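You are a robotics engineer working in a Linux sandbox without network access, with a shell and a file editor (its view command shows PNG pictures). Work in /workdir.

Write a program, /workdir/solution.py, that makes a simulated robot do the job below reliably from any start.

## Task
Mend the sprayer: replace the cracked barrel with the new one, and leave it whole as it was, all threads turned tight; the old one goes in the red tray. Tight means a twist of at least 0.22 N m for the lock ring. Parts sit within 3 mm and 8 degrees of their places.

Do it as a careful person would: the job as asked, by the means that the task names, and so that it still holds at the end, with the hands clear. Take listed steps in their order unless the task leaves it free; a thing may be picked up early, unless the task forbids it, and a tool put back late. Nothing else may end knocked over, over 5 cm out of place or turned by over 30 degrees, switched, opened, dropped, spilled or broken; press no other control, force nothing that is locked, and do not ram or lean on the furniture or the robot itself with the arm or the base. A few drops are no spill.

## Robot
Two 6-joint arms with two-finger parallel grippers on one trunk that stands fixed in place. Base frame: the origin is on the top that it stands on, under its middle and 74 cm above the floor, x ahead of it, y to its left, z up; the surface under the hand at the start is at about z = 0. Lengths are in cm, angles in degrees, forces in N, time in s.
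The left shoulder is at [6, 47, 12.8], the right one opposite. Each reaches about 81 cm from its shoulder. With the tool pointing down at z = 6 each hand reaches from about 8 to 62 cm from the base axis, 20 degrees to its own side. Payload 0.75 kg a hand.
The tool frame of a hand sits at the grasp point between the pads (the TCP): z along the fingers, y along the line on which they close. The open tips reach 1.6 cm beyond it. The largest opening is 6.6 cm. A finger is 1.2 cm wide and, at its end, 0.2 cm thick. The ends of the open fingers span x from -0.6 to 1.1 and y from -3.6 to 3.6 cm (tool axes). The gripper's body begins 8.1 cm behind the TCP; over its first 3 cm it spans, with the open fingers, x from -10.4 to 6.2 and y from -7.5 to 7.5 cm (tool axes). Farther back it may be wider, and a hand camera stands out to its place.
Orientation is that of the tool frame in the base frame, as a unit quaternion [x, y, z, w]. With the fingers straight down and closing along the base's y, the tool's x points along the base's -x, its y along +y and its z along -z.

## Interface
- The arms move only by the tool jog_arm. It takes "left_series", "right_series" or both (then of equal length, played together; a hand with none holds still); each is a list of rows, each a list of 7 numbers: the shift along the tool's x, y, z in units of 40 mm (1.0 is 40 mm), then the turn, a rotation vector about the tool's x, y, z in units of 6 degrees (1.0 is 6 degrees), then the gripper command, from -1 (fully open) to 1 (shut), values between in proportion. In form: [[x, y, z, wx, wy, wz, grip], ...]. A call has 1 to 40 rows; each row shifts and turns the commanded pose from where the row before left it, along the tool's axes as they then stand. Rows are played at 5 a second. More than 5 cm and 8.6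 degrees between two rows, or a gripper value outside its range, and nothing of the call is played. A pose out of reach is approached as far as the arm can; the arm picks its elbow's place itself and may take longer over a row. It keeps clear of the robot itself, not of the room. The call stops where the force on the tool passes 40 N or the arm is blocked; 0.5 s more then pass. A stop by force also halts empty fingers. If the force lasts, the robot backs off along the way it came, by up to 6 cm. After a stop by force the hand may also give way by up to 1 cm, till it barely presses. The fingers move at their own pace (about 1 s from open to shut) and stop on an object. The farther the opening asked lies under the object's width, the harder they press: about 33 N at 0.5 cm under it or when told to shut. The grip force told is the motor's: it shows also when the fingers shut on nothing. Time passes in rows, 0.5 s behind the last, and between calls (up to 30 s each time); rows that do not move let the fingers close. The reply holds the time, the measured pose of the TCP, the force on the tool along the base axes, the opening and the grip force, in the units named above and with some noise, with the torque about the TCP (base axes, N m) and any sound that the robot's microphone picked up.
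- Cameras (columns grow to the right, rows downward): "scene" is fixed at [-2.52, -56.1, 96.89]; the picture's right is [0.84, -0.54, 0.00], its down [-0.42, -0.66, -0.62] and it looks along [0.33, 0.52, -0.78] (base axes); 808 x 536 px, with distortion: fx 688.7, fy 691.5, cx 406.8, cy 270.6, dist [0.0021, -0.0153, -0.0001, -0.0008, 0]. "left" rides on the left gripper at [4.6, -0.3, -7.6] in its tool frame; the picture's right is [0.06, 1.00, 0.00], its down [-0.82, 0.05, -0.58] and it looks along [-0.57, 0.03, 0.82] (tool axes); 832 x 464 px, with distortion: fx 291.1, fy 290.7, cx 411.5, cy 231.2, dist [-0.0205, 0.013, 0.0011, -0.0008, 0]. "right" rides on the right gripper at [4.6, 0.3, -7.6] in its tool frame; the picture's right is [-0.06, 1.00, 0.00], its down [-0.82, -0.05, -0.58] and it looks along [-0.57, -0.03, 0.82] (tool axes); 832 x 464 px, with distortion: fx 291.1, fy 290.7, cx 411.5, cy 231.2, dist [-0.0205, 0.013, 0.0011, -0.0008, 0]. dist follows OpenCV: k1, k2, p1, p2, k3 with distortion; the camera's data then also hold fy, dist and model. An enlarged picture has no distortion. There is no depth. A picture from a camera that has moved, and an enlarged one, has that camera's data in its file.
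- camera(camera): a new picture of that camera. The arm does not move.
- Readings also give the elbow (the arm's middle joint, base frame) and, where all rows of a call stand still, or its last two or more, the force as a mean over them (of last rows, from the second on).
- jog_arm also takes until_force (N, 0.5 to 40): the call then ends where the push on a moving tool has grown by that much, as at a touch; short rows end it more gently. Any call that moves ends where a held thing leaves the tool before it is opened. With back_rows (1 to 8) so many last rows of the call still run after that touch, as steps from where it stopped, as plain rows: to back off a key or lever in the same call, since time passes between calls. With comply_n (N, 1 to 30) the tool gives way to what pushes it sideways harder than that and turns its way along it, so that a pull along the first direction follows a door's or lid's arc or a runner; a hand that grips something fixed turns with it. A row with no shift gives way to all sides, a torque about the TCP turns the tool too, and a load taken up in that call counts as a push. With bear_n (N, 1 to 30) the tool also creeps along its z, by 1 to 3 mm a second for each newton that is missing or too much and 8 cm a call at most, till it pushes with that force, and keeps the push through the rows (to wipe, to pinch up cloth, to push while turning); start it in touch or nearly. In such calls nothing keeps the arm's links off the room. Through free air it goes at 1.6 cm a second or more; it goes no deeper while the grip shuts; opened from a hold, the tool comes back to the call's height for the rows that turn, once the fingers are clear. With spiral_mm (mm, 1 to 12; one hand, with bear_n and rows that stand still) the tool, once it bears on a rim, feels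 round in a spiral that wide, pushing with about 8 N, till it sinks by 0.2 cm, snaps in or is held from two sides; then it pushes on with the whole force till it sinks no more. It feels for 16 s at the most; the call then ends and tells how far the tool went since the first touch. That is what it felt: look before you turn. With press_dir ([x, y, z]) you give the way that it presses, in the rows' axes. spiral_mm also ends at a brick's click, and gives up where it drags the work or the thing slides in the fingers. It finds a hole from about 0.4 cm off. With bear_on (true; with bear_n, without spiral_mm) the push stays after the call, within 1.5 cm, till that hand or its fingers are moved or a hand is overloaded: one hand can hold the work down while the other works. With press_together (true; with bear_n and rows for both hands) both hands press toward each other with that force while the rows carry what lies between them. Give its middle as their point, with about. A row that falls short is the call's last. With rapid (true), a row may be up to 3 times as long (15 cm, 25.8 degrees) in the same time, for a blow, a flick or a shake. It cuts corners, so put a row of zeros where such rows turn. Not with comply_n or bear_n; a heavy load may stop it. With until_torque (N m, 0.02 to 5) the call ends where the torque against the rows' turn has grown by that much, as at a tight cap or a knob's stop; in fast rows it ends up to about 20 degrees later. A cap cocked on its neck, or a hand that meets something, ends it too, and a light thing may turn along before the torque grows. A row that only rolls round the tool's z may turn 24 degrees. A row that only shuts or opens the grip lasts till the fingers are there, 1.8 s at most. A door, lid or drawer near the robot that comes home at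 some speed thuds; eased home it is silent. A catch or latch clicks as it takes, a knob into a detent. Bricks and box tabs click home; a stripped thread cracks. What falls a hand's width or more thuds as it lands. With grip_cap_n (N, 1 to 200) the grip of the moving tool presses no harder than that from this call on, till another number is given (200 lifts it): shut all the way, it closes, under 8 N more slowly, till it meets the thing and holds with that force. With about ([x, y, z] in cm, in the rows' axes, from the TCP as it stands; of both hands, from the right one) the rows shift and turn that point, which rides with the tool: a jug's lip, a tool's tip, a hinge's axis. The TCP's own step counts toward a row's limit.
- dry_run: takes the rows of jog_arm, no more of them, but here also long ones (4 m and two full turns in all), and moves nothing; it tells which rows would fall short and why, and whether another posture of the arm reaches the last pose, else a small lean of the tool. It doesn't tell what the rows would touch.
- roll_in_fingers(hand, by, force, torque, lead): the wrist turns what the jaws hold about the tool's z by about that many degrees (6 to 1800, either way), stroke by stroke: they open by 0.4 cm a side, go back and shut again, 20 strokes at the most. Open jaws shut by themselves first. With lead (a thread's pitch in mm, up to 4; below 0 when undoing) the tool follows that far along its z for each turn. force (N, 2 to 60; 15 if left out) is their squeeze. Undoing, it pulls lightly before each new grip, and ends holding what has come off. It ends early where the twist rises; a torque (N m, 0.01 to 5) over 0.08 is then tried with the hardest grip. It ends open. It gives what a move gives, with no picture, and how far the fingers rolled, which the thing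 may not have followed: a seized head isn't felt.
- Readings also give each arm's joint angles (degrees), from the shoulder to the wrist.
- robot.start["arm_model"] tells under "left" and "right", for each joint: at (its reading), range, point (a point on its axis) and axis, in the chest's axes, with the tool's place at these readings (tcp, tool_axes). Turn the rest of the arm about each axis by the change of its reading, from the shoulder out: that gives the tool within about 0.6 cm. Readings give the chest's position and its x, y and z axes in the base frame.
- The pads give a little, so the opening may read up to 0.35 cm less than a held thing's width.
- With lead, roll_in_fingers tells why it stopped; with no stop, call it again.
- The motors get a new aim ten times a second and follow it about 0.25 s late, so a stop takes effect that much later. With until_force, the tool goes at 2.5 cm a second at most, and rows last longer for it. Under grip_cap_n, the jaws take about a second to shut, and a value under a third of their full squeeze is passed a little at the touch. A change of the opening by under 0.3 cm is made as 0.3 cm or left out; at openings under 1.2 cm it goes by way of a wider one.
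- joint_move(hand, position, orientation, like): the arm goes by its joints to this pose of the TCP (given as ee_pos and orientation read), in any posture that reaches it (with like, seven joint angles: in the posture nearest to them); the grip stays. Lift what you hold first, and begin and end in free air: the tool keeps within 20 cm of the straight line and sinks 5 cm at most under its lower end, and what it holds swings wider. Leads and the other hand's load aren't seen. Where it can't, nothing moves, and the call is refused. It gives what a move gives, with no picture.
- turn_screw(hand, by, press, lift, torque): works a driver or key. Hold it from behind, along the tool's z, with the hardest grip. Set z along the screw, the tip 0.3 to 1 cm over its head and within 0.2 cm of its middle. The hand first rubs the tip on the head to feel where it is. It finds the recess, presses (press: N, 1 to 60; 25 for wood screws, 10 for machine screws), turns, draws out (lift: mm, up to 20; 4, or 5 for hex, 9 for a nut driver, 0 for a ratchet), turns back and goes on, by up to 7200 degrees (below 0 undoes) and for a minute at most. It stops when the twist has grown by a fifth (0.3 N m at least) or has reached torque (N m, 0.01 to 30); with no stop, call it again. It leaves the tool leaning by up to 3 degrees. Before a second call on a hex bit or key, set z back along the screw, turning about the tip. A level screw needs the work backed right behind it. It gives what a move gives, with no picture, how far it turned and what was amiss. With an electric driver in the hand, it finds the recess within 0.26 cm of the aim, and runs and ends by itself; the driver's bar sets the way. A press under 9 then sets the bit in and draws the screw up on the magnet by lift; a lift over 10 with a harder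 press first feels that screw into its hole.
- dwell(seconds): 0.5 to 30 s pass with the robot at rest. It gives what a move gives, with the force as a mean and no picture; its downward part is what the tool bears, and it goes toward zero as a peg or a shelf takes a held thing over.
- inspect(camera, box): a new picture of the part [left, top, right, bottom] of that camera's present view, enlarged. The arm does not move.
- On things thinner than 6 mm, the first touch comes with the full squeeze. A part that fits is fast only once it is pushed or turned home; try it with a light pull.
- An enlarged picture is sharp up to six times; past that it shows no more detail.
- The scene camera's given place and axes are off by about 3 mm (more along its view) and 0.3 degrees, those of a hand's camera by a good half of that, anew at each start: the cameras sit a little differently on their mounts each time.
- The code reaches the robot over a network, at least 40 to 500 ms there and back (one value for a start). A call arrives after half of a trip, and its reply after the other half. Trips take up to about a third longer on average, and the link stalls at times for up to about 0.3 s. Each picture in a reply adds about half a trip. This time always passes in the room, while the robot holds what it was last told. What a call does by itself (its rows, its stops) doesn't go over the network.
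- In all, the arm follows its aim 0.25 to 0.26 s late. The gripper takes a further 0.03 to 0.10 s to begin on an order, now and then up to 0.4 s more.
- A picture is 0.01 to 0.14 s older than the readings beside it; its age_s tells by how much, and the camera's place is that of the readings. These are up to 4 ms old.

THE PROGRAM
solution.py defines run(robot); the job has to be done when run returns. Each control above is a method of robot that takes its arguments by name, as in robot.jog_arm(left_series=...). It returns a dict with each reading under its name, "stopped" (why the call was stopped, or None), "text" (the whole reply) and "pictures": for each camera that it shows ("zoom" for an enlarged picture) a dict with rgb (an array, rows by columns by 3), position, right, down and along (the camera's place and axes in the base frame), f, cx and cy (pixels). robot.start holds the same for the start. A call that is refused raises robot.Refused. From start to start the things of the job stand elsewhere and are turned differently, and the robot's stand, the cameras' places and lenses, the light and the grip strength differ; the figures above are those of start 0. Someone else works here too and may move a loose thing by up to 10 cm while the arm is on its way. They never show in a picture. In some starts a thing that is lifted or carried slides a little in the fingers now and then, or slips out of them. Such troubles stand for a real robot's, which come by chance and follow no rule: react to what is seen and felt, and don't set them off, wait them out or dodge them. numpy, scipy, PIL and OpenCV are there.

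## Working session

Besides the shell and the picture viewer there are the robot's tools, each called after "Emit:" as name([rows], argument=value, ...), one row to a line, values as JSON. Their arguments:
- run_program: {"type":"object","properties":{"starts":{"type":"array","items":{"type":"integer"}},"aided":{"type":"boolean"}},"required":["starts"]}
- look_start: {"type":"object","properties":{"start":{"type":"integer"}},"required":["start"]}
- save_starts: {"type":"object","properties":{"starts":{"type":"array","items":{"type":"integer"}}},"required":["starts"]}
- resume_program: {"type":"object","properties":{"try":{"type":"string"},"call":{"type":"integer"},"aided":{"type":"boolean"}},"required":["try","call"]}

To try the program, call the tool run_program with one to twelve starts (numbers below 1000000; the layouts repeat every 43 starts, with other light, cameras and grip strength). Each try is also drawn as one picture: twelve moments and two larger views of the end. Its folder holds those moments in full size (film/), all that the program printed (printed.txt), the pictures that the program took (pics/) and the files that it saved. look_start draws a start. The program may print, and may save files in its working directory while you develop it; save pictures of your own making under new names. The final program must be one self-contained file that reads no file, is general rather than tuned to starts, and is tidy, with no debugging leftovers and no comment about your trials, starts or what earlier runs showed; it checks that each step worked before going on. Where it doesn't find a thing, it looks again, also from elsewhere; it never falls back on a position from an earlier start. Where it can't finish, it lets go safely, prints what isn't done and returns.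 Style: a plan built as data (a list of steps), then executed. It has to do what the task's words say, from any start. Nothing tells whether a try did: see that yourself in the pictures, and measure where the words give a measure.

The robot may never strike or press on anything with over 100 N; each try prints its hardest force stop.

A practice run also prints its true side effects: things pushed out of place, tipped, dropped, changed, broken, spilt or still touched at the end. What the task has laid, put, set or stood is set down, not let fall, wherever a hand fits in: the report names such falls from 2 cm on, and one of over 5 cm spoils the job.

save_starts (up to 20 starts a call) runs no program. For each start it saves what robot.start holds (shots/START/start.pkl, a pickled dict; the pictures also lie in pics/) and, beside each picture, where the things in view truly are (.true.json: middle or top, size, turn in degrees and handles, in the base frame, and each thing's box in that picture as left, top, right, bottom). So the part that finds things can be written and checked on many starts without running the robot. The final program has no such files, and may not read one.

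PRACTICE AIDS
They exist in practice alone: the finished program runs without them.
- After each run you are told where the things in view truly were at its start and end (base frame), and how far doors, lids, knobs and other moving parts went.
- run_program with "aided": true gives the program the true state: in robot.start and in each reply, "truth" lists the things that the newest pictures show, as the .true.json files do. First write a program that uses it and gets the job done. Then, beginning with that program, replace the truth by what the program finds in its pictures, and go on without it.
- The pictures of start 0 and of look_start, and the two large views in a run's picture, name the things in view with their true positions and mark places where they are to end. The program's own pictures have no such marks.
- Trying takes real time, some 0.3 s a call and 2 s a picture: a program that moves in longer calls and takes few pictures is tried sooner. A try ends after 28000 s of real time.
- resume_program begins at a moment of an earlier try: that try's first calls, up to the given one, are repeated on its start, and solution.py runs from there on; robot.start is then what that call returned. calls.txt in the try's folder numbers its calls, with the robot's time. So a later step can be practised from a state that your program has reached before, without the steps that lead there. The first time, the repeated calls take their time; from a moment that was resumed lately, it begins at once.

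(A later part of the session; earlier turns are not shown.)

```bash
cd /workdir; wc -l src/*.py; cat src/k_job.py
```

```text
   118 src/a_geom.py
    94 src/b_shapes.py
   149 src/c_parts.py
   209 src/d_vision.py
   144 src/e_kin.py
   173 src/f_bench.py
   180 src/g_arm.py
   234 src/h_rig.py
   167 src/i_handling.py
   223 src/j_sprayer.py
   400 src/k_job.py
  2091 total


# ---------------------------------------------------------------- the job

WIND, STROKE = 150, 280  # how far the wrist is wound back for a stroke of the ring, and the stroke
COCKED_BEFORE = 420  # a ring that binds before it has turned so far is cocked on its thread
TIGHT_TWIST, BINDING_TWIST = 0.33, 0.18  # N m, over the wrist's own friction
OVERHEAD = 29.0  # a height at which the fingers clear whatever may stand in the sprayer
ASIDES = [(0.25, 0, 0), (-0.25, 0, 0), (0, 0.3, 0), (0, -0.3, 0), (0.5, 0, 0), (-0.5, 0, 0), (0, 0, 0)]
ATTEMPTS = 6


class Job(Holding):
    """Taking the pump apart and putting it together, with the left hand from above.
    Each step begins with no part in hand, and may be begun again after a mishap."""

    wound = THREAD_TURN  # how far the lock ring is on its thread

    @property
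    def heading(self):
        return bearing(self.work_place.p - self.left.shoulder)

    def seat_of(self, part):
        return part.seat + (part is RING) * THREAD_PITCH * np.clip(THREAD_TURN - self.wound, 0, THREAD_TURN) / 360

    def in_line(self, height, wind=0):
        """A part's pose on the sprayer's axis. Unless the wrist is to be wound, it is always turned the same way
        to the sprayer, with the fingers square on a barrel's facets."""
        square = ((self.heading - self.work_place.yaw) // FACET + 0.5) * FACET
        return (self.sprayer @ Pose(height * UP)).turned(self.heading + wind - self.sprayer.yaw if wind else square)

    def load_height(self):
        return (self.sprayer.inverse() @ self.left.load_pose).p[2]

    def come_over(self, pose):
        """Bring the left hand over the sprayer and see that it stands square on its foot."""
        self.travel(self.left, pose)
        view = self.sight_sprayer(2.0)
        if self.sprayer.tilt > 1.5 or self.sprayer.p[2] > 0.35:
            self.stand_afresh()
            view = self.sight_sprayer(1.5)
        return view

    def grip_in_sprayer(self, part, wind=0):
        """Bring the open fingers down round a part that is in the sprayer, and shut them."""
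        def goal():
            return self.in_line(self.bench.fitted[part], wind) @ grasp

        self.hold_sprayer()
        arm, top = self.left, max(height + each.height for each, height in self.bench.fitted.items())
        grasp = part.grasp().shifted(-part.grasp().p * (1, 1, 0) * (part is RING))
        over = top + 2.4 - goal().p[2]
        arm.opening = OPEN
        self.come_over(goal().raised(over + 1.5))
        arm.move(goal().raised(over))
        self.sight_sprayer(0.8)
        arm.move(goal().raised(1.0))
        arm.settle(goal(), 0.2)
        height = self.bench.fitted.pop(part)  # if the fingers miss it, it has to be looked for
        self.close_on(arm, part, grasp)
        self.bench.fitted[part] = height

    def leave_in_sprayer(self, part, height):
        self.left.load, self.bench.fitted[part] = None, height
        self.left.open()
        self.left.move(self.left.pose.raised(min(5, OVERHEAD - self.left.pose.p[2])))

    def eases_to(self, height, slack, turns=8):
        """Creep along the sprayer's axis till the load's foot is within `slack` of a height. Where it binds,
        turn it to and fro, ever farther: a barrel enters the neck only with its facets in line."""
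        def arrived():
            return sense * (height - self.load_height()) < slack

        arm, sense = self.left, np.sign(height - self.load_height())
        way = sense * self.sprayer.axis
        for _ in range(5):
            arm.creep(way, abs(height - self.load_height()) + slack, 4.0)
            if arrived():
                return True
            if not any(arm.bear(4.0, 1.4, way, 4.0 * k * (-1) ** k) > 0.45 or arrived() for k in range(1, turns + 1)):
                break
        return False

    def lift_out(self, part):
        """Draw the gripped part up and out. If it is pulled sideways, its foot may catch under the neck:
        then it is let down a little and tried again from another side."""
        arm, start = self.left, self.left.pose
        arm.load = part
        self.bench.fitted.pop(part, None)
        for aside in ASIDES:
            if self.load_height() > part.mouth or self.eases_to(part.mouth + 0.1, 0.1, turns=2):
                return arm.move(arm.pose.raised(max(part.mouth + 2.5 - self.load_height(), 0)))
            arm.creep(-self.sprayer.axis, 1.2, 4.0)
            arm.settle(start.raised(arm.pose.p[2] - start.p[2]).shifted(self.sprayer.R @ aside), 0.1)
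        self.eases_to(self.seat_of(part), 0.55, turns=2)
        self.leave_in_sprayer(part, self.load_height())
        self.spot_in_sprayer(self.sight_sprayer(1.5), part)
        raise Trouble(f"the {part.name} sticks in the sprayer")

    def spot_in_sprayer(self, view, part):
        """Note at what height a view shows a part in the sprayer: in its seat, caught above it, or not there."""
        self.bench.fitted.pop(part, None)
        fits, seat = [], self.seat_of(part)
        for height in np.arange(seat, part.mouth + 0.5, 0.8):
            guess = self.sprayer @ Pose(height * UP)
            fit = fit_outline(view, part.shape, guess, guess(part.middle), (0.2, 0.3, 3, 0.1), 0.6, self.bench.placed())
            *aside, foot = self.sprayer.inverse()(fit.pose(part.middle)) - part.middle
            if fit.quality > 0.74 and length(aside) < 0.8 and foot > seat - 0.35:  # lower, it is another part's rim
                seated = foot < seat + 0.25 + 0.055 * part.height and fit.pose.tilt < part.askew
                fits.append((fit.quality + 0.1 * seated, seat if seated else foot))
        if fits:
            self.bench.fitted[part] = max(fits)[1]
            self.bench.lost.pop(part, None)
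        else:
            self.bench.lost.setdefault(part, on_table(self.sprayer))

    def look_for(self, part):
        """Find a part that has got away. If it was missed aloft or close by, it may have fallen into the sprayer."""
        if part not in self.bench.fitted and part not in self.bench.places:
            last = self.bench.lost.get(part, self.sprayer)
            if last.p[2] > 5 or length((last.p - self.sprayer.p)[:2]) < 9:
                self.hold_sprayer()
                self.travel(self.left, self.in_line(part.mouth + 3) @ part.grasp())
                self.spot_in_sprayer(self.sight(self.left, SPRAYER, 2.0) or self.view(self.left), part)
            if part not in self.bench.fitted:
                self.find(part)

    def draw_out(self, part):
        self.grip_in_sprayer(part)
        self.lift_out(part)

    def remove(self, part):
        self.look_for(part)
        if part in self.bench.fitted:
            self.draw_out(part)
            self.park(self.left)

    def turn_ring(self, angle, rate, **options):
        """Returns whether a stop on torque came."""
        start = self.left.posture[5]
        try:
            return self.left.roll(angle, rate, **options)
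        finally:
            self.wound += self.left.posture[5] - start
            self.bench.fitted[RING] = self.seat_of(RING)

    def wind_back(self, sense):
        self.left.roll(-sense * WIND - self.left.posture[5])

    def ring_comes_off(self):
        """If the gripped ring should be past its thread, lift it a little and see whether it comes by itself.
        If it doesn't, let it down again."""
        arm, start, hold = self.left, self.left.pose, self.left.hold
        if self.wound > -60:
            return False
        arm.load, height = RING, self.bench.fitted.pop(RING)
        arm.move(start.raised(1.8).turned(STROKE - 2 * WIND), CREEP)
        self.check_hold(arm, self.sight_sprayer(1.5), free=False)
        if self.load_height() > height + 0.6:
            return True
        arm.load, arm.hold, self.bench.fitted[RING] = None, hold, height
        arm.move(Pose(start.p, arm.pose.R), CREEP)
        return False

    def loosen(self):
        """Break the ring loose. Till it gives, it drags the sprayer round in the right hand. That pull would draw it
        out of the fingers unless they close across the handle's line."""
        arm, across = self.left, self.sprayer.yaw + FACET / 2 - self.heading
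        self.grip_in_sprayer(RING, (across + 110) % 180 - 110)
        for count in range(10):
            arm.roll(-6, 3.0)
            if not arm.grips(RING.width):
                raise Trouble("the fingers slip off the lock ring")
            if count > 4 and arm.twist > -0.25:
                break
        self.leave_in_sprayer(RING, self.seat_of(RING))

    def undoing_stroke(self):
        """Returns whether the ring has come off."""
        self.turn_ring(WIND - STROKE - self.left.posture[5], 14.0)
        return self.ring_comes_off()

    def unscrew(self):
        self.look_for(RING)
        if RING in self.bench.fitted and self.wound > 0:
            self.loosen()
        while RING in self.bench.fitted:
            if self.wound < -3 * STROKE:
                self.wound = 0
                raise Trouble("the lock ring doesn't come off")
            self.grip_in_sprayer(RING, -WIND)
            if self.ring_comes_off() or self.undoing_stroke():
                self.lift_out(RING)
                return self.park(self.left)
            self.leave_in_sprayer(RING, self.seat_of(RING))
            self.wind_back(-1)

    def place_in_tray(self, arm, part, hold):
        """Where in the tray an arm can best stand a part: (rating, pose)."""
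        cases = list(itertools.product((0, -1.5, 1.5), (0, -3.5, 3.5), range(0, 360, 30)))
        places = [self.bench.places[TRAY] @ standing(*case, TRAY_FLOOR) for case in cases]
        return self.ways_down(arm, part, hold, places, [0.2 * length(case[:2]) for case in cases], into=TRAY)

    def put_in_tray(self, arm):
        for _ in range(3):
            tray = self.bench.places[TRAY]
            rating, place = self.place_in_tray(arm, arm.load, arm.hold)
            if not np.isfinite(rating):
                break
            self.travel(arm, (place @ arm.hold.inverse()).raised(6))
            view = self.watch(arm, TRAY, 3.0)
            if not view and arm.hold.axis[2] > -0.9:  # a load held aslant hides the tray, which was seen just before
                view = self.view(arm)
            if not view:
                self.find(TRAY, [arm])
            elif length((self.bench.places[TRAY].p - tray.p)[:2]) < 2:
                self.check_hold(arm, view)
                return self.set_down(arm, place.shifted((self.bench.places[TRAY].p - tray.p) * (1, 1, 0)))
        raise Trouble(f"the {arm.side} hand doesn't get to the tray")

    def is_in_tray(self, part):
        self.find(TRAY)
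        self.find(part)
        middle = self.bench.places[TRAY].inverse()(self.bench.places[part](part.middle))
        return (np.abs(middle) < (3.8, 6.3, 6.8)).all()

    def keep_in_tray(self, part):
        for _ in range(3):
            if self.is_in_tray(part):
                return
            self.put_in_tray(self.take_for(part, self.place_in_tray))
        raise Trouble(f"the {part.name} doesn't stay in the tray")

    def discard(self, part):
        self.look_for(part)
        if part in self.bench.fitted:
            self.draw_out(part)
            self.put_in_tray(self.left)
        self.keep_in_tray(part)

    def insert(self, part):
        """Line the load up with the sprayer's axis and lower it till it bears on its seat.
        Where it lands higher, try again a little aside."""
        def goal(height):
            return self.in_line(height).shifted(aside) @ arm.hold.inverse()

        arm, seat = self.left, self.seat_of(part)
        for count in range(5):
            aside = spin(137 * count) @ (0.06 * count, 0, 0)
            self.check_hold(arm, self.come_over(goal(part.mouth + 2.5)))
            arm.settle(goal(part.mouth + 1.8), 0.3)
            self.check_hold(arm, self.sight_sprayer(0.6))
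            arm.settle(goal(part.gate + 0.9), 0.13)
            if self.eases_to(seat, 0.55):
                return self.leave_in_sprayer(part, seat)
            self.lift_out(part)
        raise Trouble(f"the {part.name} doesn't go in")

    def take_from_table(self, part):
        self.bring(part)
        self.hold_sprayer()
        rating, *way = best_way(self.grasps(self.left, part, [0]))
        if not np.isfinite(rating):
            self.let_go_of_sprayer()
            raise Trouble(f"the right hand is in the way of the {part.name}")
        self.pick_up(self.left, part, *way)

    def install(self, part):
        self.look_for(part)
        if part not in self.bench.fitted:
            self.take_from_table(part)
        elif self.bench.fitted[part] != self.seat_of(part):
            self.draw_out(part)
        else:
            return
        self.insert(part)
        self.spot_in_sprayer(self.sight_sprayer(0.8), part)
        if self.bench.fitted.get(part) != self.seat_of(part):
            raise Trouble(f"the {part.name} isn't in its seat")

    def resists(self, twist):
        """Turn the ring on by single degrees to see whether its twist rises so far."""
        for _ in range(35):
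            self.turn_ring(1.0, 1.0)
            if self.left.twist > twist:
                return True
        return False

    def tightening_stroke(self, frictions):
        """Turn the ring on, pressing it onto its thread at first, later slowly.
        Returns whether it has come to a stop."""
        arm = self.left
        while arm.posture[5] < STROKE - WIND - 10:
            early, left = self.wound < COCKED_BEFORE, STROKE - WIND - arm.posture[5]
            if early:
                stopped = self.turn_ring(min(left, 70), 10.0, until_torque=0.14, bear_n=3.0)
            else:
                stopped = self.turn_ring(min(left, 45), 3.0, until_torque=0.12)
            friction = np.median(frictions) if frictions else 0.1
            if not stopped and arm.twist < friction + 0.15:
                frictions.append(arm.twist)
            elif self.resists(friction + (BINDING_TWIST if early else TIGHT_TWIST)):
                return True
        return False

    def tighten(self):
        self.install(RING)
        self.wound, frictions = max(self.wound, 0), []
        while self.wound < THREAD_TURN + 2 * STROKE:
            self.grip_in_sprayer(RING, WIND)
            stopped = self.tightening_stroke(frictions)
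            self.leave_in_sprayer(RING, self.seat_of(RING))
            if stopped and self.wound > COCKED_BEFORE:
                return
            if stopped:
                break
            self.wind_back(1)
        self.wound = min(self.wound, THREAD_TURN)
        self.unscrew()
        raise Trouble("the lock ring didn't run true on its thread")

    def hand_back(self):
        """Slide the sprayer back with its cup on. If the cup is jolted off, the next attempt puts it on again."""
        self.install(CUP)
        self.put_sprayer_back()
        self.spot_in_sprayer(self.find(SPRAYER, [self.right]), CUP)
        if abs(self.bench.fitted.get(CUP, 0) - CUP.seat) > 0.5:
            raise Trouble("the dosing cup has come off")

    def recover(self):
        """After a mishap: let the sprayer down, set down a part that is still in hand, draw empty fingers back,
        and see where the sprayer now stands. Away from the work place, it is to be taken anew."""
        if self.right.load is SPRAYER and self.right.pose.gap(self.steadying)[0] > 2:
            self.right.move(self.steadying)
        for arm in self.arms:
            over_sprayer = arm is self.left and self.work_place and length((arm.pose.p - self.sprayer.p)[:2]) < 5
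            if arm.holds_part:
                if over_sprayer:
                    self.lift_out(arm.load)
                arm.move(arm.pose.raised(max(3 - arm.load_pose.p[2], 0)))
                self.overlook()
                self.park(arm, haste=0.1)
            elif arm.load is not SPRAYER or not arm.grips(HANDLE_WIDTH):
                if isinstance(arm.load, Part):
                    self.bench.lost[arm.load] = arm.load_pose
                arm.load = None
                arm.open()
                if over_sprayer or arm.pose.p[2] < 21:
                    arm.move(arm.pose.backed(OVERHEAD - arm.pose.p[2] if over_sprayer else 5))
        self.find(SPRAYER)
        if self.work_place and not self.sprayer.is_near(self.work_place, 4.0, 25):
            self.let_go_of_sprayer()

    def give_up(self):
        for step in (self.recover, self.let_go_of_sprayer, self.stand_clear):
            try:
                step()
            except Exception as trouble:
                print("while letting go:", trouble)


PLAN = [
    ("look over the table", Job.survey),
    ("choose a place to work", Job.choose_work_place),
    ("bring the new barrel within reach", Job.bring, NEW_BARREL),
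    ("slide the sprayer there and steady it", Job.hold_sprayer),
    ("take off the dosing cup", Job.remove, CUP),
    ("take out the plunger", Job.remove, PLUNGER),
    ("unscrew the lock ring", Job.unscrew),
    ("put the cracked barrel in the red tray", Job.discard, OLD_BARREL),
    ("put in the new barrel", Job.install, NEW_BARREL),
    ("put on the lock ring", Job.install, RING),
    ("turn the lock ring tight", Job.tighten),
    ("put in the plunger", Job.install, PLUNGER),
    ("put on the dosing cup", Job.install, CUP),
    ("slide the sprayer back and see that it is whole", Job.hand_back),
    ("see that the cracked barrel is still in the tray", Job.keep_in_tray, OLD_BARREL),
    ("take the hands clear", Job.stand_clear),
]


def carry_out(job, steps):
    for index, (name, action, *arguments) in enumerate(steps):
        for attempt in range(ATTEMPTS):
            try:
                if attempt:
                    job.recover()
                action(job, *arguments)
                break
            except Exception as trouble:
                print(f"{name}: {trouble}")
        else:
            job.give_up()
            print("not done:", "; ".join(step[0] for step in steps[index:]))
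            return
        print("done:", name)


def run(robot):
    carry_out(Job(robot), PLAN)
```

```bash
cd /workdir; cat src/j_sprayer.py
```

```text
# ---------------------------------------------------------------- holding the sprayer

HANDLE_GRASPS = [Pose(HANDLE_BAR, pointing(180 + aside, pitch)).backed(0.2)
                 for aside in range(-75, 76, 15) for pitch in (15, 25, 40, 50)]
# What the right hand has to keep out of: the sprayer but for its bar and, at work, the left hand turning over it.
AT_REST = BODY + HANDLE[:2] + lathe("black", (15, 3.5), (22.5, 3.5))
AT_WORK = AT_REST + lathe("black", (15, 3.5), (22.5, 7.0), (22.5, 11.0), (45, 11.0))
BOWS = vec(0, 0.12, -0.12, 0.25, -0.25)  # how far the way of a slide may bow out to a side, as a share of its length
WAY_SHARES = np.linspace(0, 1, 17)


def on_table(pose):
    return standing(*pose.p[:2], pose.yaw)


def scraping(ways, distances):
    """By how much the sprayer comes too near something on some ways, given its distances from it along them."""
    room = distances - SPRAYER.radius
    wanted = np.minimum(2.0, room[0] + 0.2 * np.linalg.norm(ways - ways[0], axis=-1))
    return (wanted - room).max(axis=0).clip(0)


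class Holding(Handling):
    """The right hand slides the sprayer to where the left can work on it from above, and steadies it."""

    first_place = steadying = None  # where the sprayer stood, and the right hand's pose as it steadies it
    grip = None  # which of the grasps it has on the handle

    @property
    def ignored(self):
        """The first work place is chosen before the new barrel is moved out of the way."""
        return [SPRAYER] if self.work_place else [SPRAYER, NEW_BARREL]

    def survey(self):
        self.stand_clear()
        self.overlook(SPRAYER, TRAY, NEW_BARREL)
        for arm in (self.right, self.left):
            self.find(SPRAYER, [arm])
        self.find(TRAY, [self.left])
        self.find(NEW_BARREL)
        self.overlook()

    def sliding_ways(self, start, targets):
        """Points along a way over the table to each target: straight, or bowed round a known thing."""
        shares, ahead = WAY_SHARES[:, None, None, None], targets - start.p
        ways = start.p + shares * ahead + BOWS[:, None, None] * np.sin(np.pi * shares) * np.cross(UP, ahead)
        to_back = self.bench.back[cells(ways)[1]] - ways[..., 0] + 0.5
        costs = scraping(ways, np.minimum(self.bench.distances(ways + UP, self.ignored), to_back))
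        return ways[:, (costs + 4 * np.abs(BOWS)[:, None]).argmin(axis=0), np.arange(len(targets))]

    def sliding_poses(self, start, target):
        points = self.sliding_ways(start, target.p[None])[:, 0]
        return [Pose(point, start.toward(target, share).R) for point, share in zip(points, WAY_SHARES)]

    def rate_handle_grasps(self, start, target, keep_out):
        """How well each grasp suits a slide of the sprayer from one place to another."""
        arm, way = self.right, self.sliding_poses(start, target)[::4]
        rows = [[(start @ grasp).backed(7)] + [place @ grasp for place in way] for grasp in HANDLE_GRASPS]
        ratings = self.rate(arm, rows, self.ignored, HANDLE_OPENING)
        for k in np.flatnonzero(np.isfinite(ratings)):
            balls = arm.balls(postures_for(arm.side, rows[k])[-1], HANDLE_OPENING)[0]
            gaps = distance_to(keep_out, target, balls[:, :3]) - balls[:, 3]
            room = min(gaps[:10].min() + 1.5, gaps[10:].min())
            ratings[k] += (min(room, ROOMY) - ROOMY if room > 1 else -np.inf) - abs(HANDLE_GRASPS[k].axis[1])
        return ratings

    def rate_work_place(self, place):
        """The grip that slides the sprayer there had best be one that can steady it, too."""
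        def rating(start, keep_out):
            return self.rate_handle_grasps(start, place, keep_out).max()

        direct = rating(self.sprayer, AT_WORK)
        return direct if np.isfinite(direct) else min(rating(self.sprayer, AT_REST), rating(place, AT_WORK)) - 2

    def choose_work_place(self, away_from=None):
        spots = np.vstack([self.sprayer.p * (1, 1, 0), GRID[::2, ::2].reshape(-1, 3)])
        reach = self.left.reach_to(spots)
        headroom = np.minimum(self.bench.distances(spots + 27 * UP, [SPRAYER]), self.bench.room_at(spots + 27 * UP))
        spots = spots[(reach > 28) & (reach < 45.5) & (headroom > 13)]
        slides = self.sliding_ways(self.sprayer, spots)
        gaps = np.minimum(self.bench.free_within[cells(slides)] + 0.5, self.bench.distances(slides + UP, self.ignored))
        costs = (0.1 * np.linalg.norm(np.diff(slides, axis=0), axis=2).sum(axis=0) + 2 * scraping(slides, gaps)
                 + 0.4 * (self.left.reach_to(spots) - 41).clip(0))
        if away_from:
            costs += 0.6 * (20 - distance_to(away_from.shape, self.bench.places[away_from], spots)).clip(0)
        cases = [(cost + abs(turned) / 30, *spot[:2], self.sprayer.yaw + turned)
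                 for cost, spot in zip(costs, spots) for turned in (0, -35, 35, -70, 70)]
        ways = []
        for cost, *place in sorted(cases)[:300]:
            if best_way(ways)[0] > ROOMY - 1 - cost:
                break
            ways.append((self.rate_work_place(standing(*place)) - cost, standing(*place)))
        if not np.isfinite(best_way(ways)[0]):
            raise Trouble("there is no place where both hands reach the sprayer")
        self.work_place = best_way(ways)[1]

    def grip_handle(self):
        self.right.shut(200)
        if not self.right.grips(HANDLE_WIDTH):
            raise Trouble("the fingers didn't close on the sprayer's handle")
        self.right.load, self.steadying = SPRAYER, self.right.pose

    def slide(self, target):
        arm, start = self.right, on_table(self.sprayer)
        grasp, way = start.inverse() @ arm.pose, self.sliding_poses(start, target)
        legs = int(np.divide(start.gap(target), (5, 15)).max()) + 1
        for share in np.arange(1, legs + 1) / legs:
            arm.move(way[np.abs(WAY_SHARES - share).argmin()] @ grasp)
            self.bench.places[SPRAYER], self.steadying = on_table(arm.pose @ grasp.inverse()), arm.pose
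            if not arm.grips(HANDLE_WIDTH):
                raise Trouble("the sprayer's handle has slipped")

    def sight_sprayer(self, radius):
        view = self.sight(self.left, SPRAYER, radius)
        if not view:
            raise Trouble("the left hand's camera doesn't find the sprayer")
        return view

    def stand_afresh(self):
        """Let the sprayer come to rest on its foot under the left hand's camera, and grip it as it stands."""
        self.right.open(HANDLE_OPENING)
        self.sight_sprayer(3.0)
        self.grip_handle()

    def take_handle(self, ratings):
        """Grip the handle by the grasp that is rated best."""
        if not np.isfinite(ratings.max()):
            raise Trouble("the right hand doesn't get to the sprayer's handle")
        self.grip = ratings.argmax()
        arm, planned, grasp = self.right, self.sprayer, HANDLE_GRASPS[self.grip]
        arm.opening = HANDLE_OPENING
        self.travel(arm, (planned @ grasp).backed(7))
        if not self.watch(arm, SPRAYER, 3.0) or not self.sprayer.is_near(planned, 3.0, 15):
            raise Trouble("the sprayer isn't where it was")
        self.first_place = self.first_place or on_table(self.sprayer)
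        arm.move((self.sprayer @ grasp).backed(2.5))
        arm.settle(self.sprayer @ grasp, 0.2)
        self.grip_handle()

    def let_go_of_sprayer(self):
        if self.right.load is SPRAYER:
            self.right.load = None
            self.right.open(HANDLE_OPENING)
            self.right.move(self.right.pose.backed(7))

    def shift_sprayer(self, target):
        """Slide it to a place and leave it there. The handle is taken anew unless the present grip will do."""
        ratings = self.rate_handle_grasps(self.sprayer, target, AT_REST)
        if self.right.load is not SPRAYER or ratings[self.grip] < ratings.max() - 4:
            self.let_go_of_sprayer()
            self.take_handle(ratings)
        self.slide(target)
        self.let_go_of_sprayer()

    def hold_sprayer(self, away_from=None):
        if self.right.load is SPRAYER:
            return
        self.go_home(self.left)
        self.overlook()
        self.choose_work_place(away_from)
        if not np.isfinite(self.rate_handle_grasps(self.sprayer, self.work_place, AT_WORK).max()):
            self.shift_sprayer(self.work_place)
            self.find(SPRAYER, [self.right])
        self.take_handle(self.rate_handle_grasps(self.sprayer, self.work_place, AT_WORK))
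        self.slide(self.work_place)
        self.go_to_look(self.left, SPRAYER, self.sprayer(SPRAYER.middle))
        self.stand_afresh()
        if self.left.reach_to(self.sprayer.p) > 47:
            self.let_go_of_sprayer()
            raise Trouble("the sprayer didn't come along")

    def take_for(self, part, destination):
        """Pick a part up for a destination, first getting the right hand and the sprayer out of the way
        if that is needed. Returns the arm that has it."""
        way = self.way_to_take(part, destination)
        if not way and self.right.load is SPRAYER:
            self.let_go_of_sprayer()
            way = self.way_to_take(part, destination)
        if not way and distance_to(part.shape, self.bench.places[part], self.sprayer.p[None])[0] < 18:
            self.hold_sprayer(away_from=part)
            self.let_go_of_sprayer()
            way = self.way_to_take(part, destination)
        if not way:
            self.bench.lose(part)
            raise Trouble(f"the {part.name} is out of the hands' reach")
        arm, place, grasp = way
        if arm is self.right:
            self.let_go_of_sprayer()
        self.pick_up(arm, part, place, grasp)
        return arm

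    def is_at_hand(self, part):
        place = self.bench.places[part]
        return (place.tilt < 10 and bool(self.grasps(self.left, part, [0]))
                and (self.right.load is SPRAYER or self.awkwardness(part, place.p[None])[0] < HANDY))

    def bring(self, part):
        """Get a part to stand upright where the left hand can take it from above. That may take
        the right hand first, or laying it on its side if it is upside down."""
        for _ in range(5):
            if part not in self.bench.places:
                self.find(part)
            if self.is_at_hand(part):
                return
            self.park(self.take_for(part, self.parking))
        raise Trouble(f"the {part.name} doesn't get within the left hand's reach")

    def put_sprayer_back(self):
        """Slide it to where it stood, or as far as that way is still free."""
        self.go_home(self.left)
        self.overlook(TRAY)
        way = self.sliding_poses(on_table(self.sprayer), self.first_place)
        room = self.bench.distances(np.array([place.p for place in way]) + UP, [SPRAYER])
        blocked = np.flatnonzero(room < min(room[0], SPRAYER.radius) - 1)
        target = way[max(blocked[0] - 3, 0) if len(blocked) else -1]
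        if not self.sprayer.is_near(target, 2.0, 8):
            self.shift_sprayer(target)
        self.let_go_of_sprayer()
        self.find(SPRAYER, [self.right])
        if not self.sprayer.is_near(target, 3.0, 18):
            raise Trouble("the sprayer isn't back in its place")
```

```bash
cd /workdir; cat src/g_arm.py src/h_rig.py
```

```text
# ---------------------------------------------------------------- moving an arm

JOINT_DOUBT = vec(0.6, 0.6, 0.8, 1.5, 1.5, 3.5)  # how far a joint may be off its reading
JOINT_PLAY = vec(0.12, 0.48, 0.4, 0.1, 0.16, 0.12)  # how far it trails its command
FAST, BRISK, SLOW, CREEP = 4.0, 2.5, 1.2, 0.4  # cm a row


class Trouble(Exception):
    """Something didn't go as meant."""


class Arm:
    """One arm. Its joints are truly off their readings by `errors`, which it learns from what its
    camera sees; all poses given to it and by it are true ones. `slack` is where each joint stands
    in its play, `hold` the pose of `load` in the tool's axes, and `misses` the poses where a pick failed."""

    def __init__(self, robot, side, readings):
        self.robot, self.side, self.readings = robot, side, readings
        self.shoulder = SHOULDERS[side]
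        self.errors, self.doubt = np.zeros(6), np.diag(JOINT_DOUBT ** 2)
        self.slack = np.zeros(6)
        self.opening = OPEN
        self.load, self.hold, self.misses = None, None, []
        self.mount_error = None
        self.camera_view(robot.start["pictures"][side])

    def read(self, name):
        return self.readings[f"{self.side}_{name}"]

    @property
    def posture(self):
        return np.delete(self.read("joint angles"), 2) * MIRRORS[self.side] + self.errors

    @property
    def pose_as_read(self):
        return Pose(self.read("ee_pos"), Rotation.from_quat(self.read("orientation")).as_matrix())

    @property
    def pose(self):
        error = tool_at(self.side, self.posture - self.errors).inverse() @ tool_at(self.side, self.posture)
        return self.pose_as_read @ error

    @property
    def load_pose(self):
        return self.pose @ self.hold

    @property
    def holds_part(self):
        return isinstance(self.load, Part) and self.read("grip_width") > 0.5

    @property
    def twist(self):
        """The torque that the hand feels against a positive roll."""
        return -float(np.dot(self.read("moment"), self.pose.axis))

    def reach_to(self, points):
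        return np.linalg.norm((points - self.shoulder)[..., :2], axis=-1)

    def balls(self, postures, opening=None):
        load = []
        if isinstance(self.load, Part):
            load = np.c_[self.hold(self.load.balls[:, :3]), self.load.balls[:, 3]]
        opening = self.read("grip_width") if opening is None else opening
        return arm_balls(self.side, postures, opening, load)

    def camera_view(self, picture):
        """A picture of this hand's camera, taken just now, with the camera in its true place."""
        view = View(picture, self.pose_as_read.inverse())
        if self.mount_error is None and self.load is None:
            self.mount_error = mount_error(view, self.read("grip_width"))
        view.pose = self.pose @ view.pose.shifted(0 if self.mount_error is None else self.mount_error)
        return view

    def learn(self, seen, true, doubts):
        """Correct the joint errors by a pose that was seen and is known within `doubts`.
        Returns the change that this makes to everything that the hand's camera saw."""
        def offset(a, b):
            return np.r_[b.p - a.p, turn_of(b.R @ a.R.T)]

        before, posture = self.pose, self.posture
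        relative = tool_at(self.side, posture).inverse() @ seen
        slope = np.array([offset(seen, tool_at(self.side, posture + e) @ relative) for e in np.eye(6)]).T
        doubt = self.doubt + np.diag((0.15 * JOINT_DOUBT) ** 2)
        gain = doubt @ slope.T @ np.linalg.inv(slope @ doubt @ slope.T + np.diag(np.square(doubts)))
        self.errors = self.errors + gain @ offset(seen, true)
        self.doubt = doubt - gain @ slope @ doubt
        return self.pose @ before.inverse()

    def jog(self, steps, **options):
        """Play steps (shift and turn, in the tool's axes). Returns whether a torque stop that was asked for came."""
        grip = 1 - 2 * self.opening / OPEN
        rows = [[*map(float, np.divide(step, (4, 4, 4, 6, 6, 6))), grip] for step in steps]
        for first in range(0, len(rows), 40):
            before = self.posture
            try:
                reply = self.robot.jog_arm(**{f"{self.side}_series": rows[first:first + 40]}, **options)
            except self.robot.Refused as refusal:
                raise Trouble(f"a move of the {self.side} arm was refused: {refusal}")
            self.readings.update(reply)
            moved, stopped = self.posture - before, reply["stopped"]
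            self.slack = np.where(np.abs(moved) > 0.15, np.sign(moved) * JOINT_PLAY, self.slack)
            if stopped and "until_torque" in options and "torque" in stopped:
                return True
            if stopped:
                raise Trouble(f"the {self.side} arm was stopped: {stopped}")
            if "out of reach" in reply["text"]:
                break
        return False

    def glide(self, path, pace):
        """Go through a row of poses, the first being where the hand is, easing in and out."""
        gaps = map(Pose.gap, path, path[1:])
        efforts = np.cumsum([0] + [max(shift / pace, angle / 7.5, 1e-4) for shift, angle in gaps])
        count = int(efforts[-1] + 2.6) if efforts[-1] > 0.5 else 1
        speeds = np.minimum(1, 0.4 * np.minimum(np.arange(count) + 1, count - np.arange(count)))
        marks = np.interp(efforts[-1] * np.cumsum(speeds) / speeds.sum(), efforts, np.arange(len(path)))
        poses = path[:1] + [path[int(mark)].toward(path[int(np.ceil(mark))], mark % 1) for mark in marks]
        steps = [a.inverse() @ b for a, b in zip(poses, poses[1:])]
        self.jog([np.r_[step.p, turn_of(step.R)] for step in steps])

    def pass_through(self, postures, pace):
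        self.glide([tool_at(self.side, posture - self.errors) for posture in postures], pace)

    def follow(self, corners, pace):
        """Go by straight lines between postures."""
        self.pass_through(along_corners(corners), pace)
        self.slack = np.sign(corners[-1] - corners[-2]) * JOINT_PLAY

    def move(self, goal, pace=SLOW):
        """Go straight to a pose nearby. Joints that turn back first take up their play."""
        start, end = (posture_for(self.side, pose) for pose in (self.pose, goal))
        if start is None or end is None:
            return self.glide([self.pose, goal], pace)
        change = end - start
        take_up = (np.abs(change) > 0.3 * JOINT_PLAY) * (np.sign(change) * JOINT_PLAY - self.slack)
        self.slack = (self.slack + change + take_up).clip(-JOINT_PLAY, JOINT_PLAY)
        self.pass_through([start, start + take_up, end + take_up], pace)

    def settle(self, goal, within):
        """Go to a pose, and go on correcting till the soft joints have got the load's foot, or the fingers, there."""
        tip = self.hold.p if self.holds_part else np.zeros(3)
        for _ in range(4):
            miss = length((goal(tip) - self.pose(tip)) * (1, 1, 0.6))
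            if miss < within and self.pose.gap(goal)[1] < 0.4 + 4 * within:
                return
            self.move(goal)

    def roll(self, angle, rate=20.0, **options):
        count = max(1, int(np.ceil(abs(angle) / rate)))
        return self.jog([(0, 0, 0, 0, 0, angle / count)] * count, **options)

    def bear(self, force, seconds, way, roll=0.0):
        """Creep one way for so long, pushing no harder than `force`. Returns how far the hand went."""
        start, steps = self.pose, np.zeros((int(5 * seconds), 6))
        steps[:2, 5] = roll / 2
        self.jog(steps, bear_n=force, press_dir=(way @ start.R).tolist())
        return float((self.pose.p - start.p) @ way)

    def creep(self, way, depth, force):
        """Go one way till something holds the hand back, by about `depth` at the most."""
        self.move(self.pose.shifted(0.35 * way))
        while depth > 0:
            seconds = np.clip(1.0 + depth / (0.4 * force), 1.2, 4.0)
            gone = self.bear(force, seconds, way)
            depth -= gone
            if gone < 0.08 * force * seconds:
                return

    def open(self, opening=OPEN):
        self.opening = opening
        self.jog([np.zeros(6)])

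    def shut(self, force):
        self.opening = 0.0
        self.jog([np.zeros(6)] * 2, grip_cap_n=force)

    def grips(self, width):
        return abs(self.read("grip_width") - width) < 0.3


# ---------------------------------------------------------------- getting about and finding things

ROOMY = 3.0
SEARCH_SPOTS = [vec(x, y, 0) for x, y in ((28, 0), (28, -22), (28, 24), (12, -14), (12, 18), (44, -10), (44, 16),
                                          (28, 44), (28, -38), (20, 66))]


def as_it_rests(thing, pose):
    """A fitted pose, made plumb if the thing stands and level about its axis if it lies."""
    middle = pose(thing.middle)
    if 30 < pose.tilt < 150:
        R = spin(bearing(pose.axis)) @ turn([0, pose.tilt, 0])
    else:
        R = swing(pose.axis, UP * np.sign(pose.axis[2])) @ pose.R
    return Pose(middle - R @ thing.middle, R)


class Rig:
    """Both arms, the cameras and the bench. An arm that holds nothing waits at home while the other moves."""

    def __init__(self, robot):
        self.robot, self.bench = robot, Bench()
        readings = dict(robot.start)
        self.left, self.right = self.arms = [Arm(robot, side, readings) for side in ("left", "right")]

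    @property
    def sprayer(self):
        return self.bench.places[SPRAYER]

    def other(self, arm):
        return self.right if arm is self.left else self.left

    def gaps(self, arm, postures, but=(), opening=None):
        """For each posture and ball of the arm: the gap to what is known by shape, and to the rest."""
        balls = arm.balls(postures, opening)[:, :-4]
        centres, radii = balls[..., :3], balls[..., 3]
        known, other = self.bench.distances(centres, but), self.other(arm)
        if other not in but:
            theirs = other.balls(other.posture)[0]
            to_other = (cdist(centres.reshape(-1, 3), theirs[:, :3]) - theirs[:, 3]).min(axis=1)
            known = np.minimum(known, to_other.reshape(radii.shape))
        return known - radii, self.bench.room_at(centres) - radii

    def rate(self, arm, choices, but=(), opening=None):
        """How good each choice (a row of poses) is: about the room it leaves, in cm; -inf if it won't do.
        The fingers and their load may come close to the table and into what is only charted."""
        rows = [postures_for(arm.side, poses) for poses in choices]
        able = [k for k, postures in enumerate(rows) if postures is not None]
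        ratings = np.full(len(choices), -np.inf)
        if able:
            but = [*but] + [self.other(arm)] * (self.other(arm).load is None)
            postures = np.vstack([rows[k] for k in able])
            known, rest = self.gaps(arm, postures, but, opening)
            tips = known.shape[1] - len(PALM_BALLS) - 10
            room = np.minimum(np.minimum(known, rest)[:, tips:].min(axis=1), known[:, :tips].min(axis=1) + 1)
            room = np.where(room > 0.3, room.clip(0, ROOMY) + 0.3 * rest[:, :10].min(axis=1).clip(-2, 1), -np.inf)
            ratings[able] = (room.reshape(len(able), -1).min(axis=1)
                             - strain(arm.side, postures).reshape(len(able), -1).max(axis=1))
        return ratings

    def shortfall(self, arm, leg, ends):
        """By how much a leg of a route comes too near something.
        Near the route's ends it may be as tight as they are."""
        postures = np.vstack([ends, along_corners(leg)])
        tcp = links(arm.side, postures)[3]
        slack = 0.2 * cdist(tcp[:2], tcp)[..., None]
        return max(((gap[:2, None] + slack).min(axis=0).clip(None, ROOMY) - gap).max()
                   for gap in self.gaps(arm, postures))

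    def route(self, arm, *ends):
        """The corners of a short way between two postures that keeps clear of things, or None."""
        over = [lifted(arm.side, end, *how) for end in ends for how in itertools.product((14, 21, 28, 35), (0, 10, 20))]
        aloft = [np.r_[swung, -25, 90, wrist] for swung in (ends[0][0], ends[1][0], 0)
                 for wrist in (ends[0][3:], ends[1][3:], (0, 90, 0))]
        corners = np.vstack([ends, np.unique(np.round(over + aloft, 1), axis=0)])
        costs, tried = cdist(corners / JOINT_STEPS, corners / JOINT_STEPS) + 4, set()
        while True:
            total, onward = dijkstra(costs, indices=1, return_predecessors=True)
            if np.isinf(total[0]):
                return None
            way = [0]
            while way[-1] != 1:
                way.append(onward[way[-1]])
            untried = {tuple(sorted(leg)) for leg in zip(way, way[1:])} - tried
            if not untried:
                return corners[way]
            for a, b in untried:
                shortfall = self.shortfall(arm, corners[[a, b]], ends)
                costs[[a, b], [b, a]] += 30 * max(shortfall - 0.4, 0) if shortfall < ROOMY - 0.8 else np.inf
            tried |= untried

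    def cross(self, arm, goal):
        """Go to a pose through free air."""
        end = posture_for(arm.side, goal)
        corners = None if end is None else self.route(arm, arm.posture, end)
        if corners is None:
            raise Trouble(f"the {arm.side} arm finds no clear way to {goal.p.round(1)}")
        arm.follow(corners, BRISK if arm.load else FAST)
        if not arm.pose.is_near(goal, 4, 12):
            raise Trouble(f"the {arm.side} arm didn't get to {goal.p.round(1)}")

    def go_home(self, arm):
        home = Pose(arm.shoulder * (1, 1, 0) + (23, 0, 33), pointing(0))
        if not arm.pose.is_near(home, 6, 6):
            self.cross(arm, home)

    def stand_clear(self):
        for arm in self.arms:
            if arm.load is None:
                self.go_home(arm)

    def travel(self, arm, goal):
        if self.other(arm).load is None:
            self.go_home(self.other(arm))
        self.cross(arm, goal)

    def go_to_look(self, arm, thing, point, aside=0):
        """Bring the hand's camera to where it sees a point, from `aside` of the shoulder's bearing."""
        choices, drawbacks = [], []
        for swung, back, above in itertools.product((0, -25, 25, -50, 50), (12, 18, 24, 32), (0, 5, 10)):
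            heading = bearing(point - arm.shoulder) + aside + swung
            height = max(21, thing.height + 3) + above
            pose = Pose(point * (1, 1, 0) + spin(heading) @ (-back, 0, height), pointing(heading))
            eye = pose(CAMERA_PLACE)
            hidden = cast(self.bench.placed(thing) + [(TRUNK, Pose())], eye, unit(point - eye)[None])[0][0]
            choices.append([pose])
            drawbacks.append(abs(swung) / 50 + back / 12 + above / 10 + 3 * (hidden < length(point - eye)))
        ratings = self.rate(arm, choices) - drawbacks
        if np.isfinite(ratings.max()):
            self.travel(arm, choices[ratings.argmax()][0])
        return np.isfinite(ratings.max())

    def view(self, arm=None):
        """A new picture from a hand's camera, or from the scene camera."""
        name = arm.side if arm else "scene"
        picture = self.robot.camera(camera=name)["pictures"][name]
        view = arm.camera_view(picture) if arm else View(picture)
        for each in self.arms:
            balls = arm_balls(each.side, each.posture, each.read("grip_width"))[0] + (0, 0, 0, 0.6)
            view.block_by_balls(balls[-14:] if each is arm else balls)
        for hull, side in itertools.product(FINGER_HULLS if arm else (), (-1, 1)):
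            view.block_by_hull(arm.pose((hull + (0, arm.read("grip_width") / 2 + 0.1, 0)) * (1, side, 1)))
        return view

    def locate(self, view, thing, radius, wary=False):
        """Fit a thing within `radius` of where it was; if it isn't there, anywhere in the view.
        When `wary`, a find elsewhere counts only if it is close by, in full sight and clear."""
        def improve(fit, guesses, reach):
            for guess in guesses:
                if fit.merit < thing.convincing:
                    new = fit_outline(view, self.bench.shape(thing), guess, guess(thing.middle), freedom, reach, others)
                    fit = best([fit, self.bench.weigh(view, thing, new)])[0]
            return fit

        def polish(fit):
            return improve(fit, thing.second_guesses(fit.pose, view.pose.p), 0.1) if fit.quality > 0.4 else fit

        others = self.bench.placed(thing) + [(arm.load.shape, arm.load_pose) for arm in self.arms if arm.holds_part]
        pose, freedom = self.bench.places.get(thing), (radius, 0.3 + 0.1 * radius, 0.7 + 0.5 * radius, 6)
        near = polish(improve(improve(NO_FIT, thing.guesses(pose), radius), [pose], 0.5)) if pose else NO_FIT
        if near.merit > 0.65:
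            return near
        found = polish(self.bench.hunt(view, thing, 52 if wary else np.inf))
        return near if wary and min(found.merit, found.share) < 0.7 else best([near, found])[0]

    def sight(self, arm, thing, radius, least=0):
        """Look at a thing with a hand's camera and note its place. The sprayer, while it stands free,
        also shows the arm how it is off. Returns the view, or None if the thing isn't seen."""
        view, before = self.view(arm), self.bench.places.get(thing)
        fit = self.locate(view, thing, radius, wary=isinstance(thing, Part))
        if not fit or fit.quality < least:
            return None
        if thing is not SPRAYER:
            self.bench.note(thing, as_it_rests(thing, fit.pose))
        elif self.right.load is SPRAYER and self.right.grips(HANDLE_WIDTH):
            self.bench.note(thing, fit.pose)
        else:
            stayed = before and not arm.errors.any() and before.is_near(fit.pose, 4.5, 12)
            true, level = (before, 1.0) if stayed else (fit.pose, 20.0)
            middle = Pose(thing.middle)
            change = arm.learn(fit.pose @ middle, standing(*true(thing.middle)[:2], true.yaw) @ middle,
                               (level, level, 0.25, 0.7, 0.7, 1.2 * level))
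            view.pose = change @ view.pose
            self.bench.note(thing, as_it_rests(thing, change @ fit.pose))
        return view

    def watch(self, arm, thing, radius):
        """Sight a thing, and do so again if it has shifted: it may still be on the move."""
        for _ in range(4):
            before, view = self.bench.places.get(thing), self.sight(arm, thing, radius)
            if not view or before and length((self.bench.places[thing].p - before.p)[:2]) < 0.9:
                break
        return view

    def overlook(self, *things):
        """Chart the table from the scene camera, after noting where it shows these things."""
        view = self.view()
        for thing in things:
            fit = self.locate(view, thing, 3.0)
            if fit:
                self.bench.places[thing] = as_it_rests(thing, fit.pose)
        self.bench.chart(view, "scene")

    def looks_for(self, thing):
        """The points to look at for a thing, and from how far aside: where it last was,
        where the scene camera shows it, then all over."""
        def all_round(pose):
            return [(pose(thing.middle) * (1, 1, 0) + thing.middle, aside) for aside in (0, 50, -50) if pose]

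        last = self.bench.last_pose(thing)
        yield from all_round(last)
        self.stand_clear()
        self.overlook(thing)
        if self.bench.places.get(thing) is not last:
            yield from all_round(self.bench.places.get(thing))
        yield from itertools.product(SEARCH_SPOTS, (0,))
        yield from itertools.product(SEARCH_SPOTS, (60,))

    def find(self, thing, arms=None):
        """Get a close look at a thing, and return the view.
        If its place isn't known, only a convincing sight of it counts on the first round."""
        arms = arms or [arm for arm in self.arms if arm.load is None]
        for least in (0,) if thing in self.bench.places else (thing.convincing, 0):
            for point, aside in self.looks_for(thing):
                arm = min(arms, key=lambda arm: arm.reach_to(point) - 10 * (arm is self.left))
                view = self.go_to_look(arm, thing, point, aside) and self.sight(arm, thing, 4.0, least)
                if view:
                    self.bench.chart(view, "hand")
                    return view
        if isinstance(thing, Part):
            self.bench.lose(thing)
        raise Trouble(f"the {thing.name} is nowhere to be seen")
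```

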